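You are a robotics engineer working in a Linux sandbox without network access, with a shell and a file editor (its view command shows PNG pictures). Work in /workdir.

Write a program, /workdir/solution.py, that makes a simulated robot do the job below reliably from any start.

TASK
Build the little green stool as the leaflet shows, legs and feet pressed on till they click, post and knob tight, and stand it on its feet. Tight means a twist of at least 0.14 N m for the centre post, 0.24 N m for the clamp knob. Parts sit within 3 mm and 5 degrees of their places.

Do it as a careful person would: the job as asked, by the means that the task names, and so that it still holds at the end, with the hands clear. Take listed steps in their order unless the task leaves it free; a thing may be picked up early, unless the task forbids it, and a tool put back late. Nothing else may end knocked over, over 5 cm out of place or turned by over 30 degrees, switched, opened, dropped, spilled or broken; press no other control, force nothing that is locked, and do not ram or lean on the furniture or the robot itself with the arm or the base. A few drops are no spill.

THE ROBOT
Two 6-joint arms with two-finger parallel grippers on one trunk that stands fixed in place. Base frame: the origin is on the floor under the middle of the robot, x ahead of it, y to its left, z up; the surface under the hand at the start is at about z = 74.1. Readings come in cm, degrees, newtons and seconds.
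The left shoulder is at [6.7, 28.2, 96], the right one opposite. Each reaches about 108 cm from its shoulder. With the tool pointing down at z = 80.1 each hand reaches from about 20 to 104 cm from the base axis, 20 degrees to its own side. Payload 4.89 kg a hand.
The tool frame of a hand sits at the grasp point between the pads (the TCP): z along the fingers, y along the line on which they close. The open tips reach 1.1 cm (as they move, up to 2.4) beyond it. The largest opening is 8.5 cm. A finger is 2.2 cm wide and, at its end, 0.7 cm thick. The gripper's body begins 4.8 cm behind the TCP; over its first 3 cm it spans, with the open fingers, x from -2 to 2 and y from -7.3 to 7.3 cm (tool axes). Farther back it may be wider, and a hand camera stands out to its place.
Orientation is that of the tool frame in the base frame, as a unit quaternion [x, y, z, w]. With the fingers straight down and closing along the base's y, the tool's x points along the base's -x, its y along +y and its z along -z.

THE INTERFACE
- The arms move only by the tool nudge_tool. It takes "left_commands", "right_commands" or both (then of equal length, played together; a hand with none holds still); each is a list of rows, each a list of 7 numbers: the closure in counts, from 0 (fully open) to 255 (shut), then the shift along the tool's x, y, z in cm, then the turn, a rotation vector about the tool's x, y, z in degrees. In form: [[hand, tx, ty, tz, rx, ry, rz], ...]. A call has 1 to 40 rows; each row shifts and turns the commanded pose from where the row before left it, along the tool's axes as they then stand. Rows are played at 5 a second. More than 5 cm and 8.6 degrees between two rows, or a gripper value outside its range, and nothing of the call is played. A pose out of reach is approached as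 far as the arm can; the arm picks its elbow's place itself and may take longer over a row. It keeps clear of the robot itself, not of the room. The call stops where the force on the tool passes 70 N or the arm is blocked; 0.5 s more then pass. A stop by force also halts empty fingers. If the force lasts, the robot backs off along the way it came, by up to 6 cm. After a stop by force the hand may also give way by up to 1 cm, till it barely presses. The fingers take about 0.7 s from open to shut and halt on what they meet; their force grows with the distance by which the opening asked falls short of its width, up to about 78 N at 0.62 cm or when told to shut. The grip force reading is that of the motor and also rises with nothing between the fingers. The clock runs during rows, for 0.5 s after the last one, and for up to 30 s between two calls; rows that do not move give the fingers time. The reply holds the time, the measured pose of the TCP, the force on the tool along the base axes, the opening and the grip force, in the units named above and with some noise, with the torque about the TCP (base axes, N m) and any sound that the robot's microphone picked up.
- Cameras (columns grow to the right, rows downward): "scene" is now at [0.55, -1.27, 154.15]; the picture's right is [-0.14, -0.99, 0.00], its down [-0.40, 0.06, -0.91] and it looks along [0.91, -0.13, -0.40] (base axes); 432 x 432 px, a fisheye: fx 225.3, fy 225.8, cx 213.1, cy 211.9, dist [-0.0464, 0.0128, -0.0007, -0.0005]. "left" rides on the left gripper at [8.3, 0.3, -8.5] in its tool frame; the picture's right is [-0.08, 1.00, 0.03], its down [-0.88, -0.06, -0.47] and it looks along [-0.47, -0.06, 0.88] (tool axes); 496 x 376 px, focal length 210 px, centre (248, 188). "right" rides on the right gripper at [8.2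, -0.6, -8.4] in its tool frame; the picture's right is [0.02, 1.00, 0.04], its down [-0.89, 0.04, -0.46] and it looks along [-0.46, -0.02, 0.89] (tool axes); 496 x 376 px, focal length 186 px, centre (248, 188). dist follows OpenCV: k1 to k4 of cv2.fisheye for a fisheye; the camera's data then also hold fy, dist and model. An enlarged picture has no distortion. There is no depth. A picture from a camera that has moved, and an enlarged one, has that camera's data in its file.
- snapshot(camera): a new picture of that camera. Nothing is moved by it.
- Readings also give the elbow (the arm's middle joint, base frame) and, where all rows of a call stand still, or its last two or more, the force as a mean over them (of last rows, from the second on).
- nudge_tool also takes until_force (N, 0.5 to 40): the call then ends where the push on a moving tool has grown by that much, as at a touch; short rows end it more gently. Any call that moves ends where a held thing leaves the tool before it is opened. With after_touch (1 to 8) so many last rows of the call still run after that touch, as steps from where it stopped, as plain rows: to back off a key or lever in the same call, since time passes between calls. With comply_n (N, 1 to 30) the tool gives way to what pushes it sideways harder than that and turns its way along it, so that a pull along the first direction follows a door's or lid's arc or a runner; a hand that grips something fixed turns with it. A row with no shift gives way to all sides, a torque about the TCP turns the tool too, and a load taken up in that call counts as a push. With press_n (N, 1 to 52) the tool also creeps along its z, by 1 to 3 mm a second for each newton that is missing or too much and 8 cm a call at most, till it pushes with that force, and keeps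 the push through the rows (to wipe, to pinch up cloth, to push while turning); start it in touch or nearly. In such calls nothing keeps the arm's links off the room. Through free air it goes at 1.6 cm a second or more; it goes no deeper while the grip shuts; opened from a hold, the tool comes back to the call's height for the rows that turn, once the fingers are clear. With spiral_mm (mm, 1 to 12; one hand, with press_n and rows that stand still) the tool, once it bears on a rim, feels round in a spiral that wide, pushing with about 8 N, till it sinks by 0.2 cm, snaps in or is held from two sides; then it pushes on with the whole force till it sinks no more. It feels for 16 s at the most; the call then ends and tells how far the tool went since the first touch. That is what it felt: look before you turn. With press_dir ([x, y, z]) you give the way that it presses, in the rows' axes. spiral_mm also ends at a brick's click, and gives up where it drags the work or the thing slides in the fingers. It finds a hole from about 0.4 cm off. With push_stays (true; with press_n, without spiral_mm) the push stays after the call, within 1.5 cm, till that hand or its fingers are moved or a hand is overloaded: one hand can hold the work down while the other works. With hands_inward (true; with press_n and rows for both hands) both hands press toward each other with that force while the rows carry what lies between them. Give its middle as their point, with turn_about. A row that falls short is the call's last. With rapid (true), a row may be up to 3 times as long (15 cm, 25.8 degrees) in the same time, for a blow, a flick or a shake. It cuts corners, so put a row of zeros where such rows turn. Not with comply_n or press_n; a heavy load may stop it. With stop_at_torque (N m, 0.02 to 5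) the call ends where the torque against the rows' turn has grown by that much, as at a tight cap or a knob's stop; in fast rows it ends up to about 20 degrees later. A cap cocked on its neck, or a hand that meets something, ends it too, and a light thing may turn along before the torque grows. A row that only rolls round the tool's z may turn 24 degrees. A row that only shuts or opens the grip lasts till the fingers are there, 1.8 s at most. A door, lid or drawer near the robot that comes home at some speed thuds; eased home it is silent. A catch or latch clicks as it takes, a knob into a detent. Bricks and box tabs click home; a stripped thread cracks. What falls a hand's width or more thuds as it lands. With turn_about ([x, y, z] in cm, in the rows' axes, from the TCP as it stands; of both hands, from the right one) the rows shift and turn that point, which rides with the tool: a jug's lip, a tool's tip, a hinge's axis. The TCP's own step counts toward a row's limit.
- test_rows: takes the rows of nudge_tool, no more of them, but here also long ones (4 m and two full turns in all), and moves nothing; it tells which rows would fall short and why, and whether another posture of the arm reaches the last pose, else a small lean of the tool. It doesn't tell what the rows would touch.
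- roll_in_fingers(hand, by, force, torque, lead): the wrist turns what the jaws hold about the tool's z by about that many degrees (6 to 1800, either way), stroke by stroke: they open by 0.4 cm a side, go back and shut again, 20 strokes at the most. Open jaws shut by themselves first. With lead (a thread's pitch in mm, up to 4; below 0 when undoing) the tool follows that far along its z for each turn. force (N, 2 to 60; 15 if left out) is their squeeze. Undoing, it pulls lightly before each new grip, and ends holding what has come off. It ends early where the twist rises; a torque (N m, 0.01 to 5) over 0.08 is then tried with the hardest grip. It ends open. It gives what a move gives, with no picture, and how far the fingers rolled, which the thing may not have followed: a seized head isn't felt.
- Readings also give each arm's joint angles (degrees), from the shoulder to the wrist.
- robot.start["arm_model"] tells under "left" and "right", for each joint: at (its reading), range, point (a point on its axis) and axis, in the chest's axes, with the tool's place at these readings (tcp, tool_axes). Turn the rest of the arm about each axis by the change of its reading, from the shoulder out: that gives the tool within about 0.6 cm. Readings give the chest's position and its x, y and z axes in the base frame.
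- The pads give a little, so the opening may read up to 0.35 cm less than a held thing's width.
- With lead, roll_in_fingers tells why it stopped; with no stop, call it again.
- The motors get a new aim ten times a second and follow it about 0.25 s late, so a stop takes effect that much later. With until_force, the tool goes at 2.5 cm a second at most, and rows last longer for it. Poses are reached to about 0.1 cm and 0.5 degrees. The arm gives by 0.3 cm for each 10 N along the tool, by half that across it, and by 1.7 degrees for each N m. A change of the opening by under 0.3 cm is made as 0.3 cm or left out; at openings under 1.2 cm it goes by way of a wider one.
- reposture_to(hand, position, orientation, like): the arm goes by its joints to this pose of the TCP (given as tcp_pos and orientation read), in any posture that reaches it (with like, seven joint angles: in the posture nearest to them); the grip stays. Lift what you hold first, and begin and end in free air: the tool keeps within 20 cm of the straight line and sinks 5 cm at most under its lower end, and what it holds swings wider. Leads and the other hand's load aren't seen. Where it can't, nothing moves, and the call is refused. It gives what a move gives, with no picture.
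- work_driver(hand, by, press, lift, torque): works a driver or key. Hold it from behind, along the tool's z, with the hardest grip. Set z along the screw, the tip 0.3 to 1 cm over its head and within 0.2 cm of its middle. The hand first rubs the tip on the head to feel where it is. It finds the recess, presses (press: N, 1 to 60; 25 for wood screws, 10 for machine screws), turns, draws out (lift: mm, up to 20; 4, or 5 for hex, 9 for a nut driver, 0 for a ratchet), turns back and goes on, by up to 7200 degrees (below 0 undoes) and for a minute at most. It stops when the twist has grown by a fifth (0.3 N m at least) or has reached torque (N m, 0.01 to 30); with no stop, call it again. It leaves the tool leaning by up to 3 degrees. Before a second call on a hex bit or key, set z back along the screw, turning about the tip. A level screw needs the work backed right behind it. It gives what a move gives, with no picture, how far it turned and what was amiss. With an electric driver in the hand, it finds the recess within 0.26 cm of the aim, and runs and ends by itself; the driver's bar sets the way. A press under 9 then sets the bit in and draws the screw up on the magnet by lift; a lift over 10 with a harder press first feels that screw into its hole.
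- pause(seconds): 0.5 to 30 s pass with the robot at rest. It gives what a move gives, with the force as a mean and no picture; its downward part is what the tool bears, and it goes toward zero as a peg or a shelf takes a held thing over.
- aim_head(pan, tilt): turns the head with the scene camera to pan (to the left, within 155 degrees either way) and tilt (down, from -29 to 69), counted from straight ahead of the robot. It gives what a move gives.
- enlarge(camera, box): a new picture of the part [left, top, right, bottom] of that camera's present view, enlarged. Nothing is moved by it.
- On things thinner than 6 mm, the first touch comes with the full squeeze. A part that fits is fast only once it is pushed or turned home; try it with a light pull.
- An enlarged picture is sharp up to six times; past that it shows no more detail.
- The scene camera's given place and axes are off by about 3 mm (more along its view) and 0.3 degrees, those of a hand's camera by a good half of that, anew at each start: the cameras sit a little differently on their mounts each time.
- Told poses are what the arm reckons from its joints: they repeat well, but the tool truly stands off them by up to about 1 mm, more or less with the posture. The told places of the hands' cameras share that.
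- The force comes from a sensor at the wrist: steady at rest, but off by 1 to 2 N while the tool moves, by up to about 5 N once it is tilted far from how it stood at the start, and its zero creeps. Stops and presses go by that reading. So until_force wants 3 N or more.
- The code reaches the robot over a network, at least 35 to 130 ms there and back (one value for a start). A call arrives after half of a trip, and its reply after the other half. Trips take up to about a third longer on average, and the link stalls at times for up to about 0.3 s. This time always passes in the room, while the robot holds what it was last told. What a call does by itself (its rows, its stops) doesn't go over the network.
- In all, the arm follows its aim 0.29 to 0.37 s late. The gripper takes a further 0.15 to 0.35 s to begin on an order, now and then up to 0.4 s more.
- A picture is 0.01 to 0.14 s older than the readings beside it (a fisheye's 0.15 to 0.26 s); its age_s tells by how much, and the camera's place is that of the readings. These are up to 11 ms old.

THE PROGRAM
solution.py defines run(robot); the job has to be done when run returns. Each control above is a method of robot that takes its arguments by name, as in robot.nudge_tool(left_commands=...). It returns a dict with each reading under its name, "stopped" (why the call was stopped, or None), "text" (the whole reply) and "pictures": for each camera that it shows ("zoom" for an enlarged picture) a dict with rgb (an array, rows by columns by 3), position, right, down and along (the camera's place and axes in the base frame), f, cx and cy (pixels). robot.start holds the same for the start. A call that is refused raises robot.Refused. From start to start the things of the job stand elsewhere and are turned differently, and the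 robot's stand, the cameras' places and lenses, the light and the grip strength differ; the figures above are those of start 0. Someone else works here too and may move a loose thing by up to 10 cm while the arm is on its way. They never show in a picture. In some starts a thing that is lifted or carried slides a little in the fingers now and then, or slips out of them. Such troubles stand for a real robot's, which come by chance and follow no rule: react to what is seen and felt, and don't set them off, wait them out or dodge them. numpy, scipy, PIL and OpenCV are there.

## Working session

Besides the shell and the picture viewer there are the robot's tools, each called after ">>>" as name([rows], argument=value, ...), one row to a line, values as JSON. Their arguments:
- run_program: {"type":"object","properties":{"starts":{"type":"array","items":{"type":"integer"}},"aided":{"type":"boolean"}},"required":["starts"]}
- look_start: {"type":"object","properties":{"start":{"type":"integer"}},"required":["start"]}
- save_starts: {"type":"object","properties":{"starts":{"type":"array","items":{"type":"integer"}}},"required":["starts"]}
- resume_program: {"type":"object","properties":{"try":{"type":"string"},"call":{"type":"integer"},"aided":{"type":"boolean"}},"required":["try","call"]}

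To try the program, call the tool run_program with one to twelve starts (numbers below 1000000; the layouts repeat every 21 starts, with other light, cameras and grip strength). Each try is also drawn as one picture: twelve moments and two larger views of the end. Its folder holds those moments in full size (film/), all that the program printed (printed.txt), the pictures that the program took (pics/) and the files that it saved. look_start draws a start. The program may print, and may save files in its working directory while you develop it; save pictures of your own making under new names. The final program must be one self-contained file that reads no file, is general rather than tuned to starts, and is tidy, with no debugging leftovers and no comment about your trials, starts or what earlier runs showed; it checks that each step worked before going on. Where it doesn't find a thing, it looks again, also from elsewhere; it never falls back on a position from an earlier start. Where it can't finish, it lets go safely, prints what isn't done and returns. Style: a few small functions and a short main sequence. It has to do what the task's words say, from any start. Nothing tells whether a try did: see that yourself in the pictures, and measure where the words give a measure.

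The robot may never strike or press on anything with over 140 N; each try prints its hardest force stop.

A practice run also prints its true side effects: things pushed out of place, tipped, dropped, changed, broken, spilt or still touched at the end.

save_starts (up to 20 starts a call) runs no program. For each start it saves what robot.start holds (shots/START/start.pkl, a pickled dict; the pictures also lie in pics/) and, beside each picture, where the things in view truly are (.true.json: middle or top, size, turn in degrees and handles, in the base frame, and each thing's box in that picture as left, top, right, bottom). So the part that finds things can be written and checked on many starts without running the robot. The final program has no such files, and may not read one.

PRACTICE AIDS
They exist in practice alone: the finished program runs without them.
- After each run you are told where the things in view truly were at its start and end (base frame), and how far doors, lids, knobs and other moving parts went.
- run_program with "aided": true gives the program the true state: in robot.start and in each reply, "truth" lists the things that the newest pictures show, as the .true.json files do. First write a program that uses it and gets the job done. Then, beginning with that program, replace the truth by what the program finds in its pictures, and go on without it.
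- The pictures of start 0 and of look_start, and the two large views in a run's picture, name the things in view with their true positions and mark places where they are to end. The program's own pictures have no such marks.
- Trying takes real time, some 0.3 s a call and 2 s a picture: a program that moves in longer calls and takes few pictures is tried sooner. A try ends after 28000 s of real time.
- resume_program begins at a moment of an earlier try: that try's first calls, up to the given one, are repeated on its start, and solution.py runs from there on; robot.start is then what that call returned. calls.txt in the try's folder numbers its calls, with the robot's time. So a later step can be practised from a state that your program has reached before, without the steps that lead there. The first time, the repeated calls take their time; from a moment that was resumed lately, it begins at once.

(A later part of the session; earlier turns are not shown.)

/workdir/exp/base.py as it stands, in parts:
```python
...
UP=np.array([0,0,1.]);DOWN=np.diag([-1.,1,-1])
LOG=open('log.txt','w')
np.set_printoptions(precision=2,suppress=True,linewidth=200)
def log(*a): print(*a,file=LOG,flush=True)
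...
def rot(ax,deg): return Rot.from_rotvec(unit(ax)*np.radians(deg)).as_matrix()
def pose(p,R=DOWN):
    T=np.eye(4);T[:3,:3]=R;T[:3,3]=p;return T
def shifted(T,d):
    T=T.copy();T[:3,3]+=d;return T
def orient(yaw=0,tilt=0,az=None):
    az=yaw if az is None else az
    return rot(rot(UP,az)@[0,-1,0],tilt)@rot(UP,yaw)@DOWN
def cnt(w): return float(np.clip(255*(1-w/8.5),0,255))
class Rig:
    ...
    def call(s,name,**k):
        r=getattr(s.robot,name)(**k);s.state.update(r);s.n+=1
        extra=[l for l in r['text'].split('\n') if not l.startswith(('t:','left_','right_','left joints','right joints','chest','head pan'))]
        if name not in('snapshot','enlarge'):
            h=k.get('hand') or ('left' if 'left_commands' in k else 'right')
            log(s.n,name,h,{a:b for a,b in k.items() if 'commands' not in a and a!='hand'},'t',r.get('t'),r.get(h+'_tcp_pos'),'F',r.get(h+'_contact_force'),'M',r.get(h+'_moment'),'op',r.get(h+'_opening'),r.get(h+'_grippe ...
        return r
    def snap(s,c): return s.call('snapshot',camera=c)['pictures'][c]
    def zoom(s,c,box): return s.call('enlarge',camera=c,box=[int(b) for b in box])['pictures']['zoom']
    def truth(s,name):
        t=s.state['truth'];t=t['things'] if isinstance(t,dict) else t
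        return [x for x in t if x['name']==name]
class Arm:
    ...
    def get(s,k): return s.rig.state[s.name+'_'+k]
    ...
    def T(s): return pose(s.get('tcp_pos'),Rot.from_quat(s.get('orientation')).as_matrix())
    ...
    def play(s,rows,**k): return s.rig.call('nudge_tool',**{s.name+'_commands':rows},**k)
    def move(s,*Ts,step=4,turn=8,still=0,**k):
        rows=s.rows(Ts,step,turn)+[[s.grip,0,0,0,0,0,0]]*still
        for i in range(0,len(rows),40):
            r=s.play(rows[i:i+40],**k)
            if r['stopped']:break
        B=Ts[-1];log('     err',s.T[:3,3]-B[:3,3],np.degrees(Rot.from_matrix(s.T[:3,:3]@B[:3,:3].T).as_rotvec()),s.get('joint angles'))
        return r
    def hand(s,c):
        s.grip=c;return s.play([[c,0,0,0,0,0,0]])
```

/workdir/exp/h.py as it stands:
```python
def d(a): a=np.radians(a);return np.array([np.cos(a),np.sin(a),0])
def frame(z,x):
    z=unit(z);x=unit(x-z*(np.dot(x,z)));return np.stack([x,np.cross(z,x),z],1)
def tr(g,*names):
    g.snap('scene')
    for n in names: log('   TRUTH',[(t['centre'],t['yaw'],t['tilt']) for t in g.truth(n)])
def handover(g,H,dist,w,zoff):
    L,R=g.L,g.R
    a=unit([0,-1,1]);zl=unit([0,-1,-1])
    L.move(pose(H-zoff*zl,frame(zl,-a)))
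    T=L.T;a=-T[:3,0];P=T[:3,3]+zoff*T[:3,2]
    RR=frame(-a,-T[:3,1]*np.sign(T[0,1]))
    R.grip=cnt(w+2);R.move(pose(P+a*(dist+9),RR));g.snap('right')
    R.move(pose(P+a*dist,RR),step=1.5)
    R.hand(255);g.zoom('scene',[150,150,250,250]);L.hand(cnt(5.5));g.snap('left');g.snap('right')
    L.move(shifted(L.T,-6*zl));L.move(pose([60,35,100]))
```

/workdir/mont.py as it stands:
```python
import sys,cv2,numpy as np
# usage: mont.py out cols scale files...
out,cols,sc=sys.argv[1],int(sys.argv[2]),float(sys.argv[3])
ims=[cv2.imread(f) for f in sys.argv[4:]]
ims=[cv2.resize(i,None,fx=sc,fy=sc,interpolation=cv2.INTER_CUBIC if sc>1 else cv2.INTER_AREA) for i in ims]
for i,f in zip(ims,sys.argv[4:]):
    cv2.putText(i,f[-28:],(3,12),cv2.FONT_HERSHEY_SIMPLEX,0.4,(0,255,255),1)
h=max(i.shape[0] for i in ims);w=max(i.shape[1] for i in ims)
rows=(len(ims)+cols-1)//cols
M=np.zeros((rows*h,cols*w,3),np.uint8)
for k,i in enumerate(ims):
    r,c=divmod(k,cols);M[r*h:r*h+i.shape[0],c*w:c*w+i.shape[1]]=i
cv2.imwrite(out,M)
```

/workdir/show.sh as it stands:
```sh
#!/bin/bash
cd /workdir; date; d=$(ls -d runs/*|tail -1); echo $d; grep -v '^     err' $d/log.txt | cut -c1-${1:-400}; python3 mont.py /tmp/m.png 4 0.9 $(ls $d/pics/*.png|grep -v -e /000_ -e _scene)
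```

```bash
/workdir/show.sh 600
```

```text
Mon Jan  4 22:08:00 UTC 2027
runs/008_start0
1 aim_head right {'pan': 0, 'tilt': 42} t 1.3 [56.35, -31.34, 101.48] F [0.0, 0.1, 0.1] M [-0.02, 0.0, 0.01] op 8.53 0.2 None []
2 nudge_tool right {} t 3.8 [61.02, -9.98, 78.47] F [-0.3, 0.0, 0.2] M [0.0, -0.05, 0.0] op 0.0 61.9 None []
3 nudge_tool right {'until_force': 4} t 9.2 [60.98, -9.95, 76.46] F [0.0, 0.0, 1.2] M [0.02, -0.04, 0.03] op 0.0 62.6 stopped in row 24 (right hand): the force on the tool changed by as much as was asked; the commanded pose now lies on the row's line, as far along as the tool got ["stopped in row 24 (right hand): the force on the tool changed by as much as was asked; the commanded pose now lies on the row's line, as far along as the tool got"]
4 nudge_tool right {} t 10.1 [60.99, -10.07, 79.03] F [0.1, 0.1, -0.4] M [-0.02, 0.01, -0.02] op 0.0 62.9 None []
5 nudge_tool right {} t 11.7 [61.0, -9.93, 78.44] F [0.1, 0.1, 0.6] M [-0.01, 0.02, 0.01] op 3.48 0.0 None []
6 nudge_tool right {'until_force': 4} t 17.1 [61.0, -9.98, 76.36] F [0.0, -0.1, 0.7] M [-0.01, 0.02, 0.01] op 3.48 0.4 stopped in row 25 (right hand): the force on the tool changed by as much as was asked; the commanded pose now lies on the row's line, as far along as the tool got ["stopped in row 25 (right hand): the force on the tool changed by as much as was asked; the commanded pose now lies on the row's line, as far along as the tool got"]
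7 nudge_tool right {} t 18.1 [60.99, -9.99, 79.02] F [0.2, 0.4, -0.2] M [-0.05, 0.03, -0.03] op 3.48 0.0 None []
8 nudge_tool right {} t 19.6 [61.0, -9.96, 78.5] F [-0.2, 0.1, 0.0] M [-0.01, -0.04, -0.01] op 5.48 0.1 None []
9 nudge_tool right {'until_force': 4} t 25.8 [61.06, -10.05, 76.06] F [0.3, 0.0, 1.0] M [-0.03, -0.01, 0.01] op 5.48 0.3 stopped in row 28 (right hand): the force on the tool changed by as much as was asked; the commanded pose now lies on the row's line, as far along as the tool got ["stopped in row 28 (right hand): the force on the tool changed by as much as was asked; the commanded pose now lies on the row's line, as far along as the tool got"]
10 nudge_tool right {} t 26.7 [60.94, -9.98, 79.05] F [0.2, 0.1, -0.2] M [-0.02, 0.03, -0.02] op 5.48 0.0 None []
11 nudge_tool right {} t 28.3 [61.03, -9.94, 78.45] F [0.1, 0.4, 0.5] M [-0.06, 0.01, -0.01] op 8.47 0.0 None []
12 nudge_tool right {'until_force': 4} t 36.0 [61.05, -9.97, 75.15] F [0.4, 0.2, 1.0] M [-0.02, 0.08, -0.01] op 8.47 0.0 stopped in row 35 (right hand): the force on the tool changed by as much as was asked; the commanded pose now lies on the row's line, as far along as the tool got ["stopped in row 35 (right hand): the force on the tool changed by as much as was asked; the commanded pose now lies on the row's line, as far along as the tool got"]
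13 nudge_tool right {} t 36.9 [61.03, -9.98, 79.02] F [0.1, 0.4, -0.1] M [-0.07, 0.02, -0.02] op 8.47 0.1 None []
14 nudge_tool right {} t 39.1 [60.01, -24.97, 100.06] F [-0.1, 0.4, -0.2] M [-0.06, -0.01, -0.02] op 8.47 0.1 None []
15 nudge_tool left {} t 41.6 [66.84, 22.43, 92.42] F [0.3, 0.2, 0.2] M [-0.04, 0.05, 0.01] op 4.52 0.0 None []
16 nudge_tool left {} t 43.2 [66.99, 22.45, 80.42] F [-0.1, -0.1, 0.4] M [0.02, -0.01, 0.01] op 4.52 0.1 None []
17 nudge_tool left {'until_force': 6} t 45.3 [66.97, 22.42, 77.45] F [0.3, -0.2, 0.4] M [0.05, 0.05, 0.01] op 4.52 0.0 None []
18 nudge_tool left {} t 47.5 [66.96, 22.39, 77.47] F [-0.3, -0.6, 0.4] M [0.05, -0.05, 0.01] op 2.55 77.9 None []
19 nudge_tool left {} t 49.2 [66.88, 22.51, 95.4] F [0.2, -0.3, -0.5] M [0.06, 0.05, 0.0] op 2.55 77.8 None []
20 nudge_tool left {} t 51.3 [69.97, 0.93, 98.9] F [0.9, -2.1, -1.1] M [0.2, 0.09, -0.08] op 2.55 78.2 None []
21 nudge_tool right {} t 53.2 [70.01, -9.93, 107.95] F [1.5, -0.2, -2.5] M [0.28, 0.07, 0.09] op 4.61 0.1 None []
23 nudge_tool right {} t 55.5 [69.95, -3.48, 101.56] F [1.9, -0.2, -1.8] M [0.19, 0.13, 0.13] op 4.61 0.1 None []
24 nudge_tool right {} t 57.2 [69.96, -3.53, 101.53] F [1.9, -2.4, -2.1] M [0.18, 0.12, 0.16] op 2.55 77.3 None []
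26 nudge_tool left {} t 58.6 [69.99, 0.9, 98.92] F [0.8, -2.4, -0.8] M [0.21, 0.07, -0.07] op 5.51 0.0 None []
29 nudge_tool left {} t 59.9 [70.0, 5.18, 103.13] F [1.2, -3.0, -1.3] M [0.21, 0.11, -0.12] op 5.51 0.0 None []
30 nudge_tool left {} t 63.2 [60.14, 35.03, 100.09] F [0.0, -0.2, 0.0] M [0.04, 0.0, 0.01] op 5.51 0.0 None []
31 nudge_tool right {} t 65.2 [76.45, -11.5, 85.98] F [-0.1, 0.5, -0.1] M [-0.09, -0.01, 0.0] op 2.55 77.8 None []
   TRUTH [([76.4, -11.5, 83.9], 80.0, 1)]
   TRUTH [([76.5, -11.5, 75.9], -103.0, 0)]
34 nudge_tool right {'until_force': 3} t 70.7 [76.4, -11.5, 82.88] F [0.0, 0.4, 0.5] M [-0.05, -0.06, 0.01] op 2.55 77.6 stopped in row 24 (right hand): the force on the tool changed by as much as was asked; the commanded pose now lies on the row's line, as far along as the tool got ["stopped in row 24 (right hand): the force on the tool changed by as much as was asked; the commanded pose now lies on the row's line, as far along as the tool got"]
   TRUTH [([76.4, -11.5, 80.8], 80.0, 0)]
   TRUTH [([76.4, -11.5, 75.9], -103.0, 0)]
36 nudge_tool right {'press_n': 8, 'spiral_mm': 4} t 88.1 [76.39, -11.64, 82.88] F [0.1, 2.6, 7.4] M [-0.14, 0.06, -0.02] op 2.55 77.5 None ['the right tool went since the first touch: [-0.02, -0.13, 0.0]']
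   TRUTH [([76.4, -11.6, 80.8], 80.0, 0)]
   TRUTH [([76.4, -11.6, 75.9], -103.0, 0)]
38 roll_in_fingers right {'by': 1080, 'force': 15, 'torque': 0.2, 'lead': 1.5} t 156.1 [76.39, -11.47, 82.51] F [-0.1, -0.1, 0.6] M [0.02, -0.01, 0.01] op 3.8 0.0 None ['fingers rolled: 1040.0', 'strokes: 7']
   TRUTH [([76.3, -11.5, 80.5], 120.0, 0)]
   TRUTH [([76.3, -11.5, 75.9], 109.0, 0)]
40 roll_in_fingers right {'by': 1080, 'force': 15, 'torque': 0.2, 'lead': 1.5} t 231.1 [76.34, -11.44, 82.5] F [-0.7, 0.0, -0.2] M [0.0, -0.13, -0.01] op 3.8 0.1 None ['fingers rolled: 721.0', 'strokes: 7']
   TRUTH [([76.3, -11.4, 80.5], 81.0, 0)]
   TRUTH [([76.3, -11.4, 75.9], 71.0, 0)]
42 roll_in_fingers right {'by': 1080, 'force': 15, 'torque': 0.2, 'lead': 1.5} t 284.0 [76.26, -11.51, 82.53] F [-0.5, 0.4, -0.4] M [-0.06, -0.08, -0.02] op 3.8 0.1 the twist at the wrist rose to the torque asked for ['fingers rolled: 505.0', 'strokes: 5', 'stopped: the twist at the wrist rose to the torque asked for']
   TRUTH [([76.3, -11.4, 80.5], -101.0, 0)]
   TRUTH [([76.3, -11.4, 75.9], -114.0, 0)]
```

View /tmp/m.png

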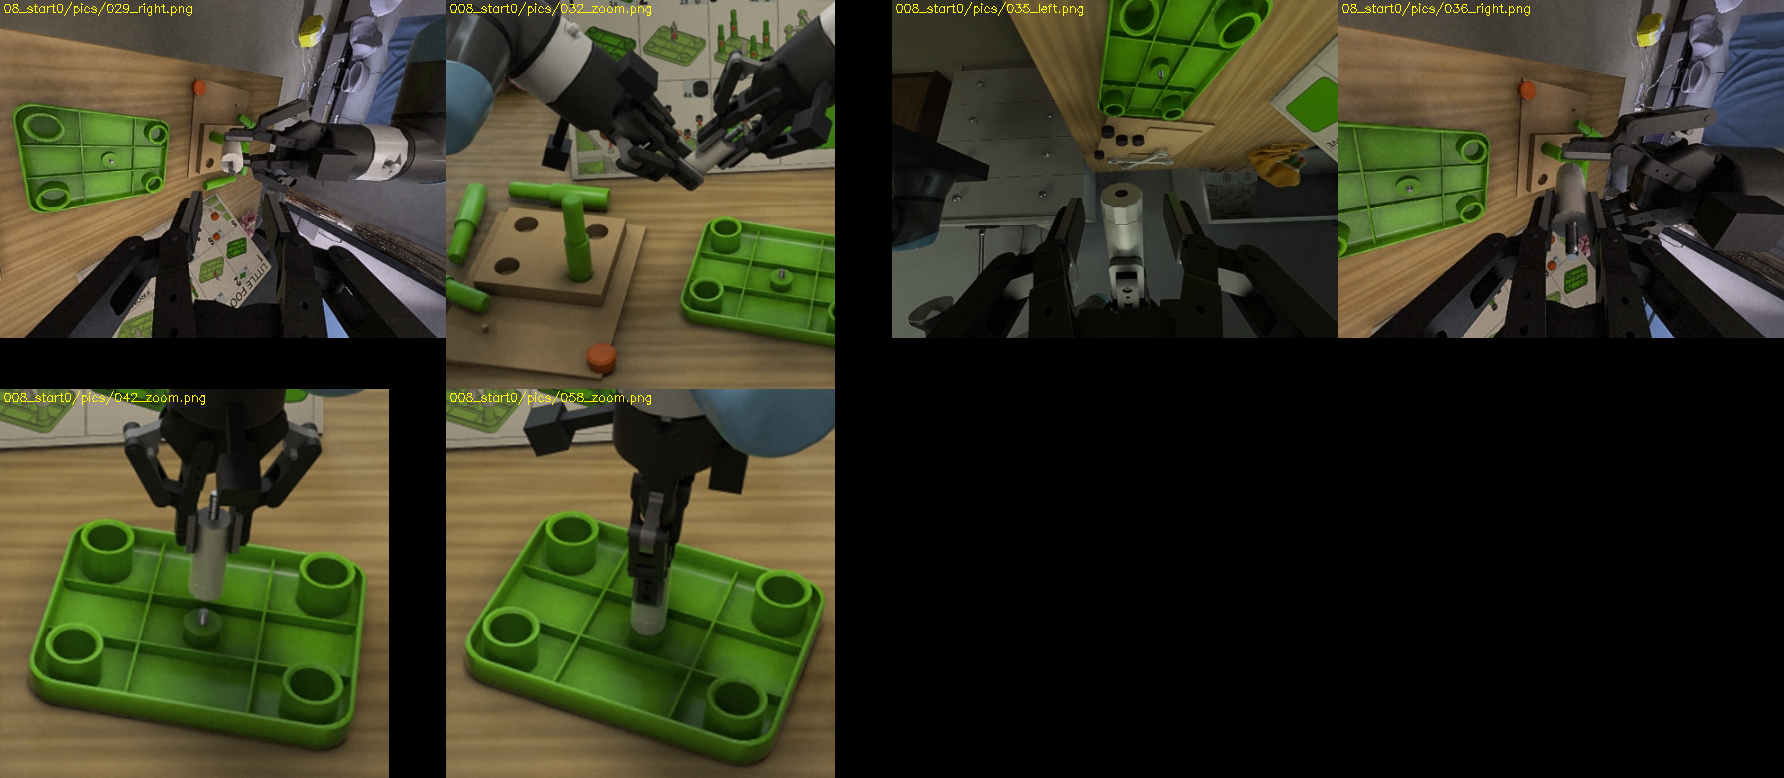

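```bash
cd /workdir; sed -n '40,48p' runs/008_start0/calls.txt | cut -c1-200; sed -i "s/r.get(h+'_gripper_force'),r\['stopped'\],extra)/r.get(h+'_gripper_force'),[e[:150].split('; the commanded')[0] for e in extra])/" exp/base.py
cat > exp/e3.py <<'E'
def run(robot):
    g=Rig(robot);L,R=g.L,g.R
    g.call('pause',seconds=.5);R.grip=255
    for k in range(5):
        while R.get('joint angles')[6]>-125:
            r=R.play([[255,0,0,0,0,0,8]]*min(10,int((R.get('joint angles')[6]+168)/8))+[[255,0,0,0,0,0,0]]*2,press_n=15,stop_at_torque=0.1)
            log('    q7',R.get('joint angles')[6])
            if r['stopped']:break
            if R.get('joint angles')[6]>125:break
        tr(g,'centre post','stool seat')
        if r['stopped']:break
        R.hand(cnt(3.6));q=R.get('joint angles')[6]
        R.play([[R.grip,0,0,0,0,0,-(abs(q)+160)/15]]*15);R.hand(255)
    for k in range(10):
        r=R.play([[255,0,0,0,0,0,0]]*3+[[255,0,0,0,0,0,1.5]]*2+[[255,0,0,0,0,0,0]]*3,press_n=25,push_stays=True)
        log('    q7',R.get('joint angles')[6]);tr(g,'centre post','stool seat')
E
cat exp/base.py exp/h.py exp/e3.py > solution.py
```

```text
40 231.1 s roll_in_fingers
41 231.2 s snapshot
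42 284.0 s roll_in_fingers
43 284.1 s snapshot
44 284.2 s enlarge
```

```bash
cd /workdir; sed -i "s/while R.get('joint angles')\[6\]>-125:/while True:/; s/int((R.get('joint angles')\[6\]+168)\/8)/int((168-R.get('joint angles')[6])\/8)/" exp/e3.py; cat exp/base.py exp/h.py exp/e3.py > solution.py
```

```text
(no output)
```

>>> resume_program(try="runs/008_start0", call=34, aided=true)

```text
start 0: the program ran to its end; ended at 153 s after 46 calls; force stops 0; side effects: ks post is still touched; picture: runs/009_start0/film.png
truly, at the start (base frame, cm): stool seat middle [76.5, -11.5, 75.9], turned -103.0 degrees; cross brace middle [76.2, -54.3, 75.8], turned -158.0 degrees; centre post middle [67.9, 19.6, 76.1], turned 19.0 degrees; stool leg middle [75.0, 31.5, 75.9], turned -14.0 degrees; stool leg middle [75.8, 13.9, 82.1], turned -60.0 degrees; stool leg middle [87.5, 30.8, 75.6], turned 179.0 degrees; stool leg middle [93.7, 18.9, 75.6], turned 81.0 degrees; clamp knob middle [63.4, 10.4, 75.8], turned -104.0 degrees; rubber foot middle [66.3, -30.0, 76.0], turned -119.0 degrees; rubber foot middle [61.8, -45.0, 76.0], turned 179.0 degrees; rubber foot middle [69.6, -35.2, 76.0], turned -117.0 degrees; rubber foot middle [74.2, -35.9, 76.0], turned 69.0 degrees; stool brace insert middle [76.8, -40.9, 74.8], turned -106.0 degrees; stool leg insert middle [76.1, 18.7, 75.6], turned -99.0 degrees
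truly, at the end (base frame, cm): stool seat middle [76.6, -11.5, 75.9], turned -123.0 degrees; centre post middle [76.6, -11.5, 80.5], turned -112.0 degrees; stool leg middle [75.0, 31.5, 75.9], turned -14.0 degrees; stool leg middle [75.8, 13.9, 82.1], turned -60.0 degrees; stool leg middle [87.5, 30.8, 75.6], turned 179.0 degrees; stool leg middle [93.7, 18.9, 75.6], turned 81.0 degrees; clamp knob middle [63.4, 10.4, 75.8], turned -104.0 degrees; rubber foot middle [66.3, -30.0, 76.0], turned -119.0 degrees; stool brace insert middle [76.8, -40.9, 74.8], turned -106.0 degrees; stool leg insert middle [76.1, 18.7, 75.6], turned -99.0 degrees; stool leaflet middle [109.7, -2.6, 87.3], turned -86.0 degrees
```

```bash
/workdir/show.sh 300 2>/dev/null
```

```text
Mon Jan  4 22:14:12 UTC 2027
runs/009_start0
1 pause right {'seconds': 0.5} t 71.7 [76.39, -11.51, 82.9] F [0.0, 0.1, 0.4] M [-0.02, -0.04, 0.01] op 2.55 77.6 []
2 nudge_tool right {'press_n': 15, 'stop_at_torque': 0.1} t 74.9 [76.47, -11.45, 82.86] F [-4.3, -0.8, 14.5] M [-0.06, 0.07, -0.01] op 2.55 77.6 []
    q7 93.7
3 nudge_tool right {'press_n': 15, 'stop_at_torque': 0.1} t 77.8 [76.5, -11.46, 82.83] F [-3.6, -0.6, 13.8] M [-0.04, 0.14, 0.01] op 2.55 77.6 []
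    q7 165.5
   TRUTH [([76.5, -11.5, 80.7], -72.0, 0)]
   TRUTH [([76.5, -11.5, 75.9], -103.0, 0)]
5 nudge_tool right {} t 79.7 [76.49, -11.46, 82.83] F [-0.3, 0.3, 0.2] M [-0.04, -0.04, 0.0] op 3.6 0.1 []
6 nudge_tool right {} t 83.4 [76.4, -11.46, 82.07] F [0.2, 0.2, 0.3] M [-0.03, 0.04, -0.01] op 3.6 0.1 []
7 nudge_tool right {} t 84.9 [76.41, -11.46, 82.08] F [-0.1, 0.2, 0.2] M [-0.02, -0.02, 0.0] op 2.55 77.8 []
8 nudge_tool right {'press_n': 15, 'stop_at_torque': 0.1} t 88.0 [76.46, -11.41, 82.03] F [-4.2, 1.1, 15.1] M [-0.1, 0.14, 0.0] op 2.55 78.0 []
    q7 -79.9
9 nudge_tool right {'press_n': 15, 'stop_at_torque': 0.1} t 91.2 [76.51, -11.45, 82.0] F [-1.6, -1.3, 14.7] M [-0.08, 0.15, -0.01] op 2.55 77.8 []
    q7 -0.2
10 nudge_tool right {'press_n': 15, 'stop_at_torque': 0.1} t 94.3 [76.48, -11.53, 81.99] F [-1.1, -2.9, 15.2] M [0.1, 0.13, 0.02] op 2.55 78.4 []
    q7 80.0
11 nudge_tool right {'press_n': 15, 'stop_at_torque': 0.1} t 97.5 [76.46, -11.5, 81.96] F [-4.4, -1.6, 15.8] M [-0.04, 0.15, 0.01] op 2.55 77.6 []
    q7 159.9
   TRUTH [([76.5, -11.4, 80.6], -32.0, 0)]
   TRUTH [([76.5, -11.5, 75.9], -103.0, 0)]
13 nudge_tool right {} t 99.3 [76.45, -11.51, 81.96] F [-0.4, 0.0, 0.0] M [0.02, -0.05, -0.01] op 3.6 0.2 []
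14 nudge_tool right {} t 103.0 [76.45, -11.5, 81.2] F [-0.2, 0.1, 0.0] M [-0.02, -0.03, 0.01] op 3.6 0.0 []
15 nudge_tool right {} t 104.8 [76.45, -11.5, 81.21] F [-0.4, 0.2, 0.2] M [-0.03, -0.05, -0.01] op 2.55 77.8 []
16 nudge_tool right {'press_n': 15, 'stop_at_torque': 0.1} t 107.9 [76.5, -11.45, 81.18] F [-0.9, 1.3, 16.2] M [-0.08, 0.18, 0.02] op 2.55 77.4 []
    q7 -80.3
17 nudge_tool right {'press_n': 15, 'stop_at_torque': 0.1} t 111.0 [76.56, -11.48, 81.14] F [-1.3, -0.9, 13.6] M [-0.06, 0.08, 0.01] op 2.55 77.3 []
    q7 0.0
18 nudge_tool right {'press_n': 15, 'stop_at_torque': 0.1} t 114.2 [76.5, -11.53, 81.13] F [-1.5, -0.8, 15.9] M [-0.07, 0.19, 0.01] op 2.55 77.8 []
    q7 79.8
19 nudge_tool right {'press_n': 15, 'stop_at_torque': 0.1} t 117.3 [76.45, -11.51, 81.1] F [-4.0, -1.4, 14.4] M [-0.02, 0.12, 0.03] op 2.55 77.5 []
    q7 160.0
   TRUTH [([76.5, -11.5, 80.5], 8.0, 0)]
   TRUTH [([76.5, -11.5, 75.9], -103.0, 0)]
21 nudge_tool right {} t 119.1 [76.45, -11.51, 81.1] F [-0.1, -0.1, 0.0] M [0.01, -0.02, 0.01] op 3.6 0.1 []
22 nudge_tool right {} t 122.8 [76.41, -11.53, 80.35] F [-0.3, 0.2, 0.2] M [-0.03, -0.03, -0.02] op 3.6 0.0 []
23 nudge_tool right {} t 124.4 [76.41, -11.52, 80.38] F [-0.6, 0.1, 0.8] M [0.0, -0.07, -0.01] op 2.61 77.8 []
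24 nudge_tool right {'press_n': 15, 'stop_at_torque': 0.1} t 127.5 [76.48, -11.42, 80.36] F [-0.2, 1.7, 15.5] M [-0.04, 0.15, 0.04] op 2.61 77.8 []
    q7 -80.0
25 nudge_tool right {'press_n': 15, 'stop_at_torque': 0.1} t 129.0 [76.51, -11.46, 80.35] F [-0.5, -0.9, 1.6] M [0.1, -0.08, -0.11] op 2.61 77.6 ['stopped in row 5 (right hand): the torque grew by the amount asked']
    q7 -57.8
   TRUTH [([76.5, -11.5, 80.5], -93.0, 0)]
   TRUTH [([76.5, -11.5, 75.9], -109.0, 0)]
27 nudge_tool right {'press_n': 25, 'push_stays': True} t 131.4 [76.57, -11.44, 80.36] F [-6.5, -2.7, 24.5] M [-0.03, 0.18, 0.11] op 2.61 78.6 []
    q7 -55.0
   TRUTH [([76.5, -11.5, 80.5], -96.0, 0)]
   TRUTH [([76.5, -11.5, 75.9], -109.0, 0)]
29 nudge_tool right {'press_n': 25, 'push_stays': True} t 133.8 [76.61, -11.43, 80.35] F [-6.4, -2.9, 26.5] M [-0.02, 0.24, 0.28] op 2.61 77.8 []
    q7 -52.6
   TRUTH [([76.6, -11.5, 80.5], -98.0, 0)]
   TRUTH [([76.6, -11.5, 75.9], -109.0, 0)]
31 nudge_tool right {'press_n': 25, 'push_stays': True} t 136.2 [76.65, -11.38, 80.35] F [-2.5, 0.2, 23.6] M [-0.08, 0.19, 0.82] op 2.61 77.8 []
    q7 -50.5
   TRUTH [([76.6, -11.5, 80.5], -100.0, 0)]
   TRUTH [([76.6, -11.5, 75.9], -111.0, 0)]
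33 nudge_tool right {'press_n': 25, 'push_stays': True} t 138.7 [76.72, -11.39, 80.34] F [-0.6, -0.5, 25.2] M [-0.03, 0.04, 0.87] op 2.61 78.0 []
    q7 -47.5
   TRUTH [([76.7, -11.5, 80.5], -102.0, 0)]
   TRUTH [([76.7, -11.5, 75.9], -113.0, 0)]
35 nudge_tool right {'press_n': 25, 'push_stays': True} t 141.1 [76.69, -11.39, 80.33] F [-2.5, -0.1, 25.5] M [-0.07, 0.21, 0.93] op 2.61 78.0 []
    q7 -44.9
   TRUTH [([76.7, -11.5, 80.5], -104.0, 0)]
   TRUTH [([76.7, -11.5, 75.9], -115.0, 0)]
37 nudge_tool right {'press_n': 25, 'push_stays': True} t 143.5 [76.69, -11.4, 80.33] F [-0.9, -0.3, 25.3] M [-0.08, 0.04, 0.87] op 2.61 77.9 []
    q7 -41.4
   TRUTH [([76.6, -11.5, 80.5], -107.0, 0)]
   TRUTH [([76.6, -11.5, 75.9], -118.0, 0)]
39 nudge_tool right {'press_n': 25, 'push_stays': True} t 145.9 [76.71, -11.4, 80.32] F [-0.1, -0.3, 24.6] M [-0.09, 0.0, 0.96] op 2.61 77.5 []
    q7 -38.6
   TRUTH [([76.7, -11.5, 80.5], -109.0, 0)]
   TRUTH [([76.7, -11.5, 75.9], -119.0, 0)]
41 nudge_tool right {'press_n': 25, 'push_stays': True} t 148.3 [76.73, -11.4, 80.3] F [-3.2, -0.1, 25.1] M [-0.1, -0.06, 0.86] op 2.61 77.0 []
    q7 -35.6
   TRUTH [([76.7, -11.5, 80.5], -110.0, 0)]
   TRUTH [([76.7, -11.5, 75.9], -121.0, 0)]
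43 nudge_tool right {'press_n': 25, 'push_stays': True} t 150.7 [76.74, -11.4, 80.29] F [0.3, -0.4, 24.7] M [-0.01, 0.1, 0.96] op 2.61 77.7 []
    q7 -32.8
   TRUTH [([76.7, -11.5, 80.5], -110.0, 0)]
   TRUTH [([76.7, -11.5, 75.9], -121.0, 0)]
45 nudge_tool right {'press_n': 25, 'push_stays': True} t 153.1 [76.7, -11.41, 80.27] F [-1.6, -0.6, 25.2] M [0.12, 0.01, 0.86] op 2.55 78.1 []
    q7 -29.7
   TRUTH [([76.6, -11.5, 80.5], -112.0, 0)]
   TRUTH [([76.6, -11.5, 75.9], -123.0, 0)]
```

```bash
cd /workdir; tail -2 runs/009_start0/calls.txt; cat > exp/e4.py <<'E'
def sock(i,j,z): return np.array([76.6,-11.5,z])+1.007*(8.5*i*d(-123)+6*j*d(-33))
def run(robot):
    g=Rig(robot);L,R=g.L,g.R
    g.call('pause',seconds=.5);R.hand(cnt(4));R.move(shifted(R.T,[0,0,20]));R.move(pose([62,-25,102]))
    for k,(c,ang,ij) in enumerate([([87.5,30.8,75.65],179,(-1,1)),([75,31.5,75.9],-116,(1,1))]):
        a=d(ang);c=np.array(c);G=pose(c-2*a+[0,0,1.1],orient(ang))
        L.grip=cnt(5);L.move(pose([70,30,100],orient(-80)),shifted(G,[0,0,20]));L.move(shifted(G,[0,0,3]));L.move(G,step=.5,until_force=6);L.hand(255);L.move(shifted(G,[0,0,22]))
        handover(g,np.array([70,0,100.]),7.5,2.4,1.1)
        R.move(pose(sock(*ij,100)));R.move(pose(sock(*ij,92)+[0.25*k,0,0]));tr(g,'stool leg')
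        R.move(shifted(R.T,[0,0,-6]),step=.2,until_force=4);tr(g,'stool leg','stool seat')
        if k==0:
            for i in range(12): R.play([[255,0,0,.18,0,0,0]]+[[255,0,0,0,0,0,0]]*2)
        else:
            R.play([[255,0,0,0,0,0,0]]*10,press_n=45,spiral_mm=5)
        tr(g,'stool leg','stool seat')
        R.hand(cnt(4.5));R.move(shifted(R.T,[0,0,12]));R.move(pose([62,-25,102]))
    a=d(81);c=np.array([93.7,18.9,75.65]);Rg=orient(-99,45);G=pose(c+3*a-1.0*Rg[:,2],Rg)
    L.grip=cnt(4.5);L.move(shifted(G,[0,0,22]));L.move(shifted(G,[0,0,3]));L.move(G,step=.5,until_force=6);L.hand(255);L.move(shifted(G,[0,0,28]))
    Rp=rot(UP,50)@rot(np.cross(a,UP),90)@Rg
    P=pose(sock(-1,-1,77.75+10.25+1.5)-Rp[:,2],Rp)
    log(Rp)
    L.move(pose([70,15,108],Rp));tr(g,'stool leg');g.zoom('scene',[130,130,270,270])
E
cat exp/base.py exp/h.py exp/e4.py > solution.py
```

```text
79 153.1 s nudge_tool
80 153.2 s snapshot
```

```bash
cd /workdir; cat > exp/e4.py <<'E'
def sock(i,j,z): return np.array([76.6,-11.5,z])+1.007*(8.5*i*d(-123)+6*j*d(-33))
def run(robot):
    g=Rig(robot);L,R=g.L,g.R
    g.call('pause',seconds=.5);R.hand(cnt(4));R.move(shifted(R.T,[0,0,20]));R.move(pose([55,-35,102]))
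    for c,ang,ij,az in [([87.5,30.8,75.65],179,(-1,1),-30),([93.7,18.9,75.65],81,(-1,-1),-60)]:
        a=d(ang);c=np.array(c);Rg=orient(ang-180,45);G=pose(c+1.8*a-1.5*Rg[:,2],Rg)
        L.grip=cnt(4.5);L.move(pose([75,30,105],Rg),shifted(G,[0,0,22]));L.move(shifted(G,[0,0,3]));L.move(G,step=.5,until_force=6);L.hand(255);L.move(shifted(G,[0,0,28]))
        Rp=rot(UP,az-ang)@rot(np.cross(a,UP),90)@Rg
        log(Rp)
        Rp=orient(az,-45)
        log(Rp)
        break
    L.move(G);L.hand(cnt(5));L.move(shifted(G,[0,0,28]))
E
python3 - <<'E'
import numpy as np
# tilt sanity: tool tilted toward the thick end (z has component along -a)
exec(open('/workdir/exp/base.py').read().replace("open('log.txt','w')","None"));exec(open('/workdir/exp/h.py').read())
a=d(180);Rg=orient(0,45);print(Rg);print(rot(np.cross(a,UP),90)@Rg)
E
```

```text
[[-0.71  0.    0.71]
 [ 0.    1.    0.  ]
 [-0.71  0.   -0.71]]
[[-0.71  0.   -0.71]
 [ 0.    1.    0.  ]
 [ 0.71  0.   -0.71]]
```

```bash
cd /workdir; cat > exp/e4.py <<'E'
def sock(g,i,j,z):
    t=g.truth('stool seat')[0];y=t['yaw']
    return np.array([*t['centre'][:2],z])+1.007*(8.5*i*d(y)+6*j*d(y+90))
def run(robot):
    g=Rig(robot);L,R=g.L,g.R
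    g.call('pause',seconds=.5);R.hand(cnt(4));R.move(shifted(R.T,[0,0,20]));R.move(pose([55,-35,102]))
    tr(g,'stool seat')
    a=d(81);c=np.array([93.7,18.9,75.65]);Rg=orient(81,45,-99);G=pose(c+2*a-1.4*Rg[:,2],Rg)
    L.grip=cnt(4.5);L.move(shifted(G,[0,0,22]));L.move(shifted(G,[0,0,3]));L.move(G,step=.5,until_force=6);L.hand(255);L.move(shifted(G,[0,0,25]))
    Rp=orient(-30,45);P=pose(sock(g,-1,1,77.75+9.25+1)-1.4*Rp[:,2],Rp)
    L.move(pose([80,15,105],Rp),shifted(P,[0,0,14]),P);tr(g,'stool leg');g.snap('left');g.zoom('scene',[170,160,270,260])
    L.move(shifted(P,[0,0,-5]),step=.2,until_force=4);tr(g,'stool leg','stool seat')
    L.play([[255,0,0,0,0,0,0]]*15,press_n=45,press_dir=list(Rp.T@-UP));tr(g,'stool leg','stool seat')
    L.hand(cnt(4.5));L.move(shifted(L.T,-8*Rp[:,2]));L.move(pose([70,25,105]))
    for k,(c,ang,ij) in enumerate([([87.5,30.8,75.65],171,(1,-1)),([75,31.5,75.9],-116,(1,1))]):
        a=d(ang);c=np.array(c);G=pose(c-2*a+[0,0,1.1],orient(ang))
        L.grip=cnt(5);L.move(pose([70,30,100],orient(ang/2)),shifted(G,[0,0,20]));L.move(shifted(G,[0,0,3]));L.move(G,step=.5,until_force=6);L.hand(255);L.move(shifted(G,[0,0,22]),pose([70,30,100],orient(ang/3)))
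        handover(g,np.array([70,0,104.]),7.5,2.4,1.1)
        tr(g,'stool seat')
        R.move(pose(sock(g,*ij,105)));R.move(pose(sock(g,*ij,92)+[0.35*k,0,0]));tr(g,'stool leg')
        R.move(shifted(R.T,[0,0,-6]),step=.2,until_force=4);tr(g,'stool leg','stool seat')
        if k==0:
            for i in range(10): R.play([[255,0,0,.18,0,0,0]]+[[255,0,0,0,0,0,0]]*2)
        else:
            R.play([[255,0,0,0,0,0,0]]*10,press_n=45,spiral_mm=5)
        tr(g,'stool leg','stool seat')
        R.hand(cnt(4.5));R.move(shifted(R.T,[0,0,12]));R.move(pose([62,-25,102]))
    G=pose([75.8,13.9,87.5]);L.move(shifted(G,[0,0,10]));L.move(G,step=1);L.hand(255);L.move(shifted(G,[0,0,6]))
    tr(g,'stool seat');L.move(pose(sock(g,-1,-1,93)));L.move(shifted(L.T,[0,0,-7]),step=.2,until_force=4)
    L.play([[255,0,0,0,0,0,0]]*10,press_n=45);tr(g,'stool leg','stool seat')
    L.hand(cnt(4.5));L.move(shifted(L.T,[0,0,12]));L.move(pose([60,30,102]));g.zoom('scene',[170,160,270,260])
E
cat exp/base.py exp/h.py exp/e4.py > solution.py
```

```text
(no output)
```

>>> resume_program(try="runs/009_start0", call=80, aided=true)

```text
start 0: the program ran to its end; ended at 323 s after 97 calls; force stops 0; side effects: none; picture: runs/010_start0/film.png
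truly, at the start (base frame, cm): stool seat middle [76.5, -11.5, 75.9], turned -103.0 degrees; cross brace middle [76.2, -54.3, 75.8], turned -158.0 degrees; centre post middle [67.9, 19.6, 76.1], turned 19.0 degrees; stool leg middle [75.0, 31.5, 75.9], turned -14.0 degrees; stool leg middle [75.8, 13.9, 82.1], turned -60.0 degrees; stool leg middle [87.5, 30.8, 75.6], turned 179.0 degrees; stool leg middle [93.7, 18.9, 75.6], turned 81.0 degrees; clamp knob middle [63.4, 10.4, 75.8], turned -104.0 degrees; rubber foot middle [66.3, -30.0, 76.0], turned -119.0 degrees; rubber foot middle [61.8, -45.0, 76.0], turned 179.0 degrees; rubber foot middle [69.6, -35.2, 76.0], turned -117.0 degrees; rubber foot middle [74.2, -35.9, 76.0], turned 69.0 degrees; stool brace insert middle [76.8, -40.9, 74.8], turned -106.0 degrees; stool leg insert middle [76.1, 18.7, 75.6], turned -99.0 degrees
truly, at the end (base frame, cm): stool seat middle [77.1, -11.3, 75.9], turned -123.0 degrees; cross brace middle [76.2, -54.3, 75.8], turned -158.0 degrees; centre post middle [77.1, -11.3, 80.5], turned -112.0 degrees; stool leg middle [77.5, -21.7, 81.8], turned 79.0 degrees; stool leg middle [76.8, -0.9, 81.8], turned -60.0 degrees; stool leg middle [67.5, -15.2, 81.8], turned 94.0 degrees; stool leg middle [86.8, -7.4, 81.8], turned 151.0 degrees; clamp knob middle [63.4, 10.4, 75.8], turned -104.0 degrees; rubber foot middle [66.3, -30.0, 76.0], turned -119.0 degrees; rubber foot middle [61.8, -45.0, 76.0], turned 179.0 degrees; rubber foot middle [69.6, -35.2, 76.0], turned -117.0 degrees; rubber foot middle [74.2, -35.9, 76.0], turned 69.0 degrees; stool leg insert middle [76.1, 18.8, 75.6], turned -99.0 degrees; stool brace insert middle [76.8, -40.9, 74.8], turned -106.0 degrees
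```

```bash
cd /workdir; ./show.sh 260 | grep -v -E '\{\} t.*F \[-?[0-3]\.., -?[0-3]\.., -?[0-3]\..\].*\[\]$'; d=$(ls -d runs/*|tail -1); python3 mont.py /tmp/m.png 4 0.9 $d/pics/*zoom.png
```

```text
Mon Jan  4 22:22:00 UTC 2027
runs/010_start0
1 pause right {'seconds': 0.5} t 154.3 [76.7, -11.41, 80.28] F [-1.3, -0.6, 25.1] M [0.12, 0.06, 0.89] op 2.55 77.6 []
2 nudge_tool right {} t 155.6 [76.69, -11.42, 80.12] F [-0.8, 0.3, 21.7] M [-0.06, -0.04, 0.24] op 4.0 0.1 []
   TRUTH [([76.6, -11.5, 75.9], -123.0, 0)]
6 nudge_tool left {} t 163.1 [91.42, 22.87, 98.7] F [0.5, -2.8, -0.7] M [0.24, 0.07, -0.08] op 4.52 0.0 ['left hand out of reach, approached as far as the arm can: row 12 (row 12: joint 3 at its end (1 is at the shoulder); short by 2.9 cm and 7.0 degrees)']
8 nudge_tool left {'until_force': 6} t 166.9 [94.11, 21.83, 76.63] F [1.0, -2.9, -1.0] M [0.22, 0.11, -0.12] op 4.52 0.1 []
10 nudge_tool left {} t 170.6 [94.0, 21.88, 93.22] F [1.4, -3.2, -1.7] M [0.26, 0.15, -0.16] op 3.07 78.0 ['left hand out of reach, approached as far as the arm can: row 5 (row 5: joint 3 at its end (1 is at the shoulder); short by 1.3 cm and 0.0 degrees)']
   TRUTH [([75.0, 31.5, 75.9], -14.0, 87), ([75.8, 13.9, 82.1], -60.0, 0), ([87.5, 30.8, 75.6], 179.0, 90), ([86.3, -7.7, 85.9], 151.0, 1)]
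15 nudge_tool left {'until_force': 4} t 182.3 [85.47, -7.19, 84.84] F [-0.8, 0.0, -0.3] M [0.29, -0.13, 0.03] op 3.07 77.7 ['heard: snap', 'stopped in row 24 (left hand): the force on the tool changed by as much as was asked']
   TRUTH [([75.8, 13.9, 82.1], -60.0, 0), ([86.3, -7.7, 81.8], 151.0, 0)]
   TRUTH [([76.7, -11.5, 75.9], -123.0, 0)]
17 nudge_tool left {'press_n': 45, 'press_dir': [np.float64(0.7071067811865476), np.float64(2.1476564514465538e-17), np.float64(0.7071067811865475)]} t 186.1 [85.43, -7.15, 84.8] F [-4.1, 2.8, 44.1] M [0.0, -0.31, 0.01] op 3.07 78.2 []
   TRUTH [([75.8, 13.9, 82.1], -60.0, 0), ([86.4, -7.7, 81.8], 151.0, 0)]
   TRUTH [([76.7, -11.5, 75.9], -123.0, 0)]
24 nudge_tool left {'until_force': 6} t 201.0 [89.54, 30.53, 76.9] F [-0.3, 0.2, 2.5] M [-0.03, 0.03, 0.0] op 4.96 0.4 []
   TRUTH [([76.8, -11.5, 75.9], -123.0, 0)]
   TRUTH [([75.0, 31.5, 75.9], -15.0, 87), ([75.8, 13.9, 82.1], -60.0, 0), ([67.1, -15.3, 86.7], 94.0, 1), ([86.4, -7.7, 81.8], 151.0, 0)]
42 nudge_tool right {'until_force': 4} t 234.6 [67.14, -15.34, 87.13] F [-1.0, 0.0, 0.1] M [0.08, 0.08, -0.05] op 2.35 77.5 ['heard: snap', 'stopped in row 27 (right hand): the force on the tool changed by as much as was asked']
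   TRUTH [([75.0, 31.5, 75.9], -15.0, 87), ([75.8, 13.9, 82.1], -60.0, 0), ([67.1, -15.3, 81.8], 94.0, 0), ([86.4, -7.6, 81.8], 151.0, 0)]
   TRUTH [([76.7, -11.5, 75.9], -123.0, 0)]
45 nudge_tool right {} t 237.4 [67.14, -15.34, 87.13] F [-1.1, -0.5, 6.9] M [0.05, 0.21, -0.04] op 2.35 77.8 []
46 nudge_tool right {} t 238.7 [67.14, -15.34, 87.13] F [-1.8, -0.7, 8.8] M [0.06, 0.21, -0.05] op 2.35 77.8 []
47 nudge_tool right {} t 240.0 [67.15, -15.34, 87.12] F [-2.7, -0.6, 13.7] M [0.0, 0.27, -0.05] op 2.35 77.8 []
48 nudge_tool right {} t 241.4 [67.15, -15.34, 87.12] F [-3.7, -1.2, 17.4] M [0.01, 0.3, -0.06] op 2.35 77.8 []
49 nudge_tool right {} t 242.7 [67.16, -15.34, 87.12] F [-4.5, -1.8, 22.1] M [0.02, 0.36, -0.05] op 2.35 77.8 []
50 nudge_tool right {} t 244.0 [67.16, -15.34, 87.12] F [-5.7, -2.2, 26.0] M [0.02, 0.36, -0.06] op 2.35 77.9 []
51 nudge_tool right {} t 245.3 [67.16, -15.34, 87.12] F [-6.3, -1.9, 28.3] M [-0.04, 0.35, -0.06] op 2.35 77.8 []
52 nudge_tool right {} t 246.7 [67.17, -15.34, 87.12] F [-7.4, -2.4, 32.7] M [-0.02, 0.36, -0.06] op 2.35 77.8 []
53 nudge_tool right {} t 248.0 [67.17, -15.33, 87.12] F [-8.3, -2.8, 36.6] M [-0.02, 0.4, -0.06] op 2.35 78.0 []
   TRUTH [([75.0, 31.5, 75.9], -15.0, 87), ([75.8, 13.9, 82.1], -60.0, 0), ([67.1, -15.3, 81.8], 94.0, 0), ([86.4, -7.6, 81.8], 151.0, 0)]
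   TRUTH [([76.7, -11.5, 75.9], -123.0, 0)]
60 nudge_tool left {'until_force': 6} t 260.7 [75.81, 33.25, 77.06] F [0.2, 0.1, 0.4] M [-0.03, 0.04, 0.01] op 4.96 0.0 []
   TRUTH [([76.8, -11.5, 75.9], -123.0, 0)]
   TRUTH [([77.5, -22.0, 86.1], 79.0, 1), ([75.8, 13.9, 82.1], -60.0, 0), ([67.2, -15.3, 81.8], 94.0, 0), ([86.5, -7.6, 81.8], 151.0, 0)]
78 nudge_tool right {'until_force': 4} t 287.0 [77.53, -21.94, 90.69] F [-0.6, 0.1, 0.8] M [-0.03, -0.09, -0.02] op 2.32 78.1 ['stopped in row 9 (right hand): the force on the tool changed by as much as was asked']
   TRUTH [([77.5, -22.0, 85.0], 79.0, 1), ([75.8, 13.9, 82.1], -60.0, 0), ([67.2, -15.3, 81.8], 94.0, 0), ([86.5, -7.6, 81.8], 151.0, 0)]
   TRUTH [([76.8, -11.5, 75.9], -123.0, 0)]
80 nudge_tool right {'press_n': 45, 'spiral_mm': 5} t 292.7 [77.44, -21.84, 87.53] F [-2.4, -0.9, 1.9] M [0.02, -0.11, -0.01] op 2.32 78.0 ['the right tool went since the first touch: [-0.09, 0.14, -3.16]', 'heard: snap', 'stopped in row 10 (right hand): it sa
   TRUTH [([77.4, -21.8, 81.8], 79.0, 0), ([75.8, 13.9, 82.1], -60.0, 0), ([67.4, -15.3, 81.8], 94.0, 0), ([86.6, -7.5, 81.8], 151.0, 0)]
   TRUTH [([77.0, -11.4, 75.9], -123.0, 0)]
   TRUTH [([77.0, -11.4, 75.9], -123.0, 0)]
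91 nudge_tool left {'until_force': 4} t 313.1 [76.61, -0.86, 90.16] F [-0.2, -0.3, -0.9] M [0.04, -0.01, 0.0] op 2.35 78.1 ['stopped in row 17 (left hand): the force on the tool changed by as much as was asked']
92 nudge_tool left {'press_n': 45} t 315.8 [76.64, -0.91, 87.24] F [-8.6, 4.8, 42.7] M [0.11, 0.49, 0.0] op 2.35 77.8 ['heard: snap']
   TRUTH [([77.5, -21.7, 81.8], 79.0, 0), ([76.6, -0.9, 81.8], -60.0, 0), ([67.4, -15.2, 81.8], 94.0, 0), ([86.7, -7.4, 81.8], 151.0, 0)]
   TRUTH [([77.0, -11.3, 75.9], -123.0, 0)]
```

View /tmp/m.png

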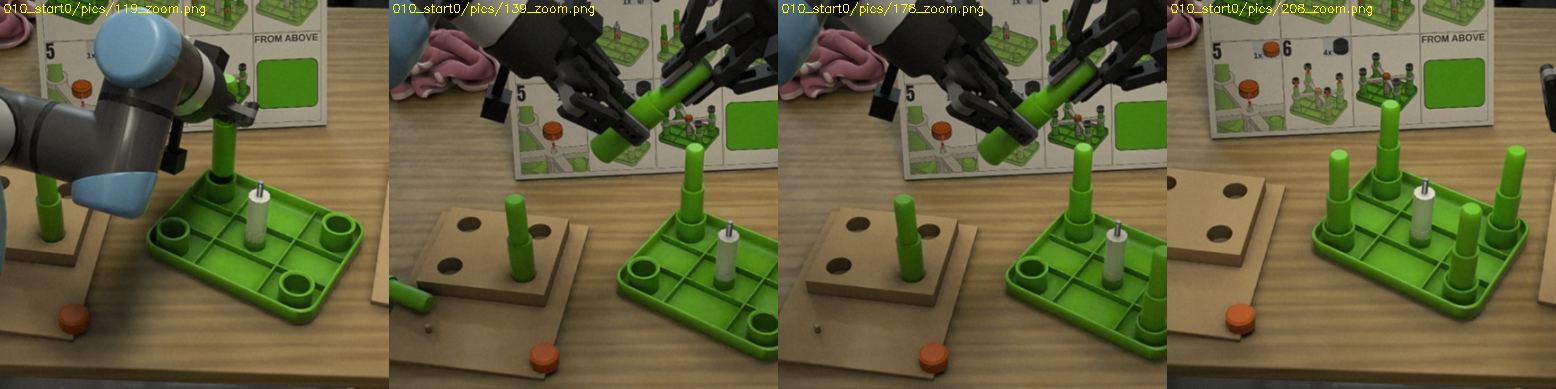

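```bash
cd /workdir; tail -1 runs/010_start0/calls.txt; cat > exp/e5.py <<'E'
def sock(g,i,j,z):
    t=g.truth('stool seat')[0];y=t['yaw']
    return np.array([*t['centre'][:2],z])+1.007*(8.5*i*d(y)+6*j*d(y+90))
def run(robot):
    g=Rig(robot);L,R=g.L,g.R
    g.call('pause',seconds=.5)
    G=pose([76.2,-54.3,77.75],orient(22));R.grip=cnt(5.5)
    R.move(pose([72,-45,100]),shifted(G,[0,0,15]));g.snap('right');R.move(shifted(G,[0,0,2.5]));R.move(G,step=.3,until_force=4);R.hand(255);tr(g,'cross brace')
    R.move(shifted(G,[0,0,20]));tr(g,'cross brace');g.snap('right')
    P=pose([77.15,-11.3,92.5],orient(57));R.move(shifted(P,[0,0,5]),P);tr(g,'cross brace','stool seat')
    b=g.truth('cross brace')[0];e=np.array([77.15,-11.3])-b['centre'][:2];P=pose(R.T[:3,3]+[*e,0],orient(57+(-123-b['yaw']+90)%180-90));R.move(P);g.snap('right');tr(g,'cross brace')
    R.move(shifted(P,[0,0,-10]),step=.25,until_force=5);tr(g,'cross brace','stool seat');g.snap('right')
    R.play([[255,0,0,0,0,0,0]]*6,press_n=10);tr(g,'cross brace','stool seat')
    R.hand(cnt(4.6));R.move(shifted(R.T,[0,0,14]));R.move(pose([62,-30,102]));tr(g,'cross brace');g.zoom('scene',[190,170,280,260])
    G=pose([63.4,10.4,77.55]);L.grip=cnt(5.5);L.move(shifted(G,[0,0,20]),shifted(G,[0,0,3]));L.move(G,step=.5);L.hand(255);g.snap('left');L.move(shifted(G,[0,0,18]))
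    P=pose(sock(g,0,0,88.5),orient(120));L.move(shifted(P,[0,0,7]),P);tr(g,'clamp knob','stool seat');g.snap('left');g.zoom('scene',[190,170,280,260])
    L.move(shifted(P,[0,0,-3]),step=.15,until_force=4);tr(g,'clamp knob')
    for k in range(7):
        q=L.get('joint angles')[6];n=int((q+165)/12)
        r=L.play([[255,0,0,0,0,0,12]]*n,press_n=10,stop_at_torque=0.12);log('    q7',q,L.get('joint angles')[6])
        tr(g,'clamp knob','stool seat')
        if r['stopped']:break
        T=L.T;L.hand(cnt(4.5));L.play([[L.grip,0,0,-.5,0,0,0]]);L.move(T);q=L.get('joint angles')[6]
        L.play([[L.grip,0,0,0,0,0,-(abs(q)+160)/15]]*15);L.hand(255)
    for k in range(4):
        r=L.play([[255,0,0,0,0,0,0]]*3+[[255,0,0,0,0,0,1.5]]*2+[[255,0,0,0,0,0,0]]*3,press_n=12)
        log('    q7',L.get('joint angles')[6]);tr(g,'clamp knob','stool seat')
    g.zoom('scene',[190,170,280,260])
    L.hand(cnt(4.6));L.move(shifted(L.T,[0,0,14]));L.move(pose([60,30,102]))
    for k,(c,ij) in enumerate([([66.3,-30],(1,1)),([61.8,-45],(1,-1)),([69.6,-35.2],(-1,-1)),([74.2,-35.9],(-1,1))]):
        G=pose([*c,77.7]);R.grip=cnt(5);R.move(shifted(G,[0,0,20]),shifted(G,[0,0,3]));R.move(G,step=.5);R.hand(255 if k!=1 else cnt(3.2));R.move(shifted(G,[0,0,16]))
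        tr(g,'stool seat');P=pose(sock(g,*ij,92.6)+[0.25*(k==2),0,0]);R.move(shifted(P,[0,0,1]),P);tr(g,'rubber foot')
        if k==0:g.snap('right')
        R.move(shifted(P,[0,0,-4]),step=.15,until_force=4);tr(g,'rubber foot')
        if k==2: R.play([[R.grip,0,0,0,0,0,0]]*10,press_n=35,spiral_mm=5)
        else: R.play([[R.grip,0,0,0,0,0,0]]*10,press_n=35)
        tr(g,'rubber foot')
        R.hand(cnt(5));R.move(shifted(R.T,[0,0,7]))
    R.move(pose([62,-30,102]));g.zoom('scene',[190,170,280,260])
E
cat exp/base.py exp/h.py exp/e5.py > solution.py
```

```text
177 323.1 s enlarge
```

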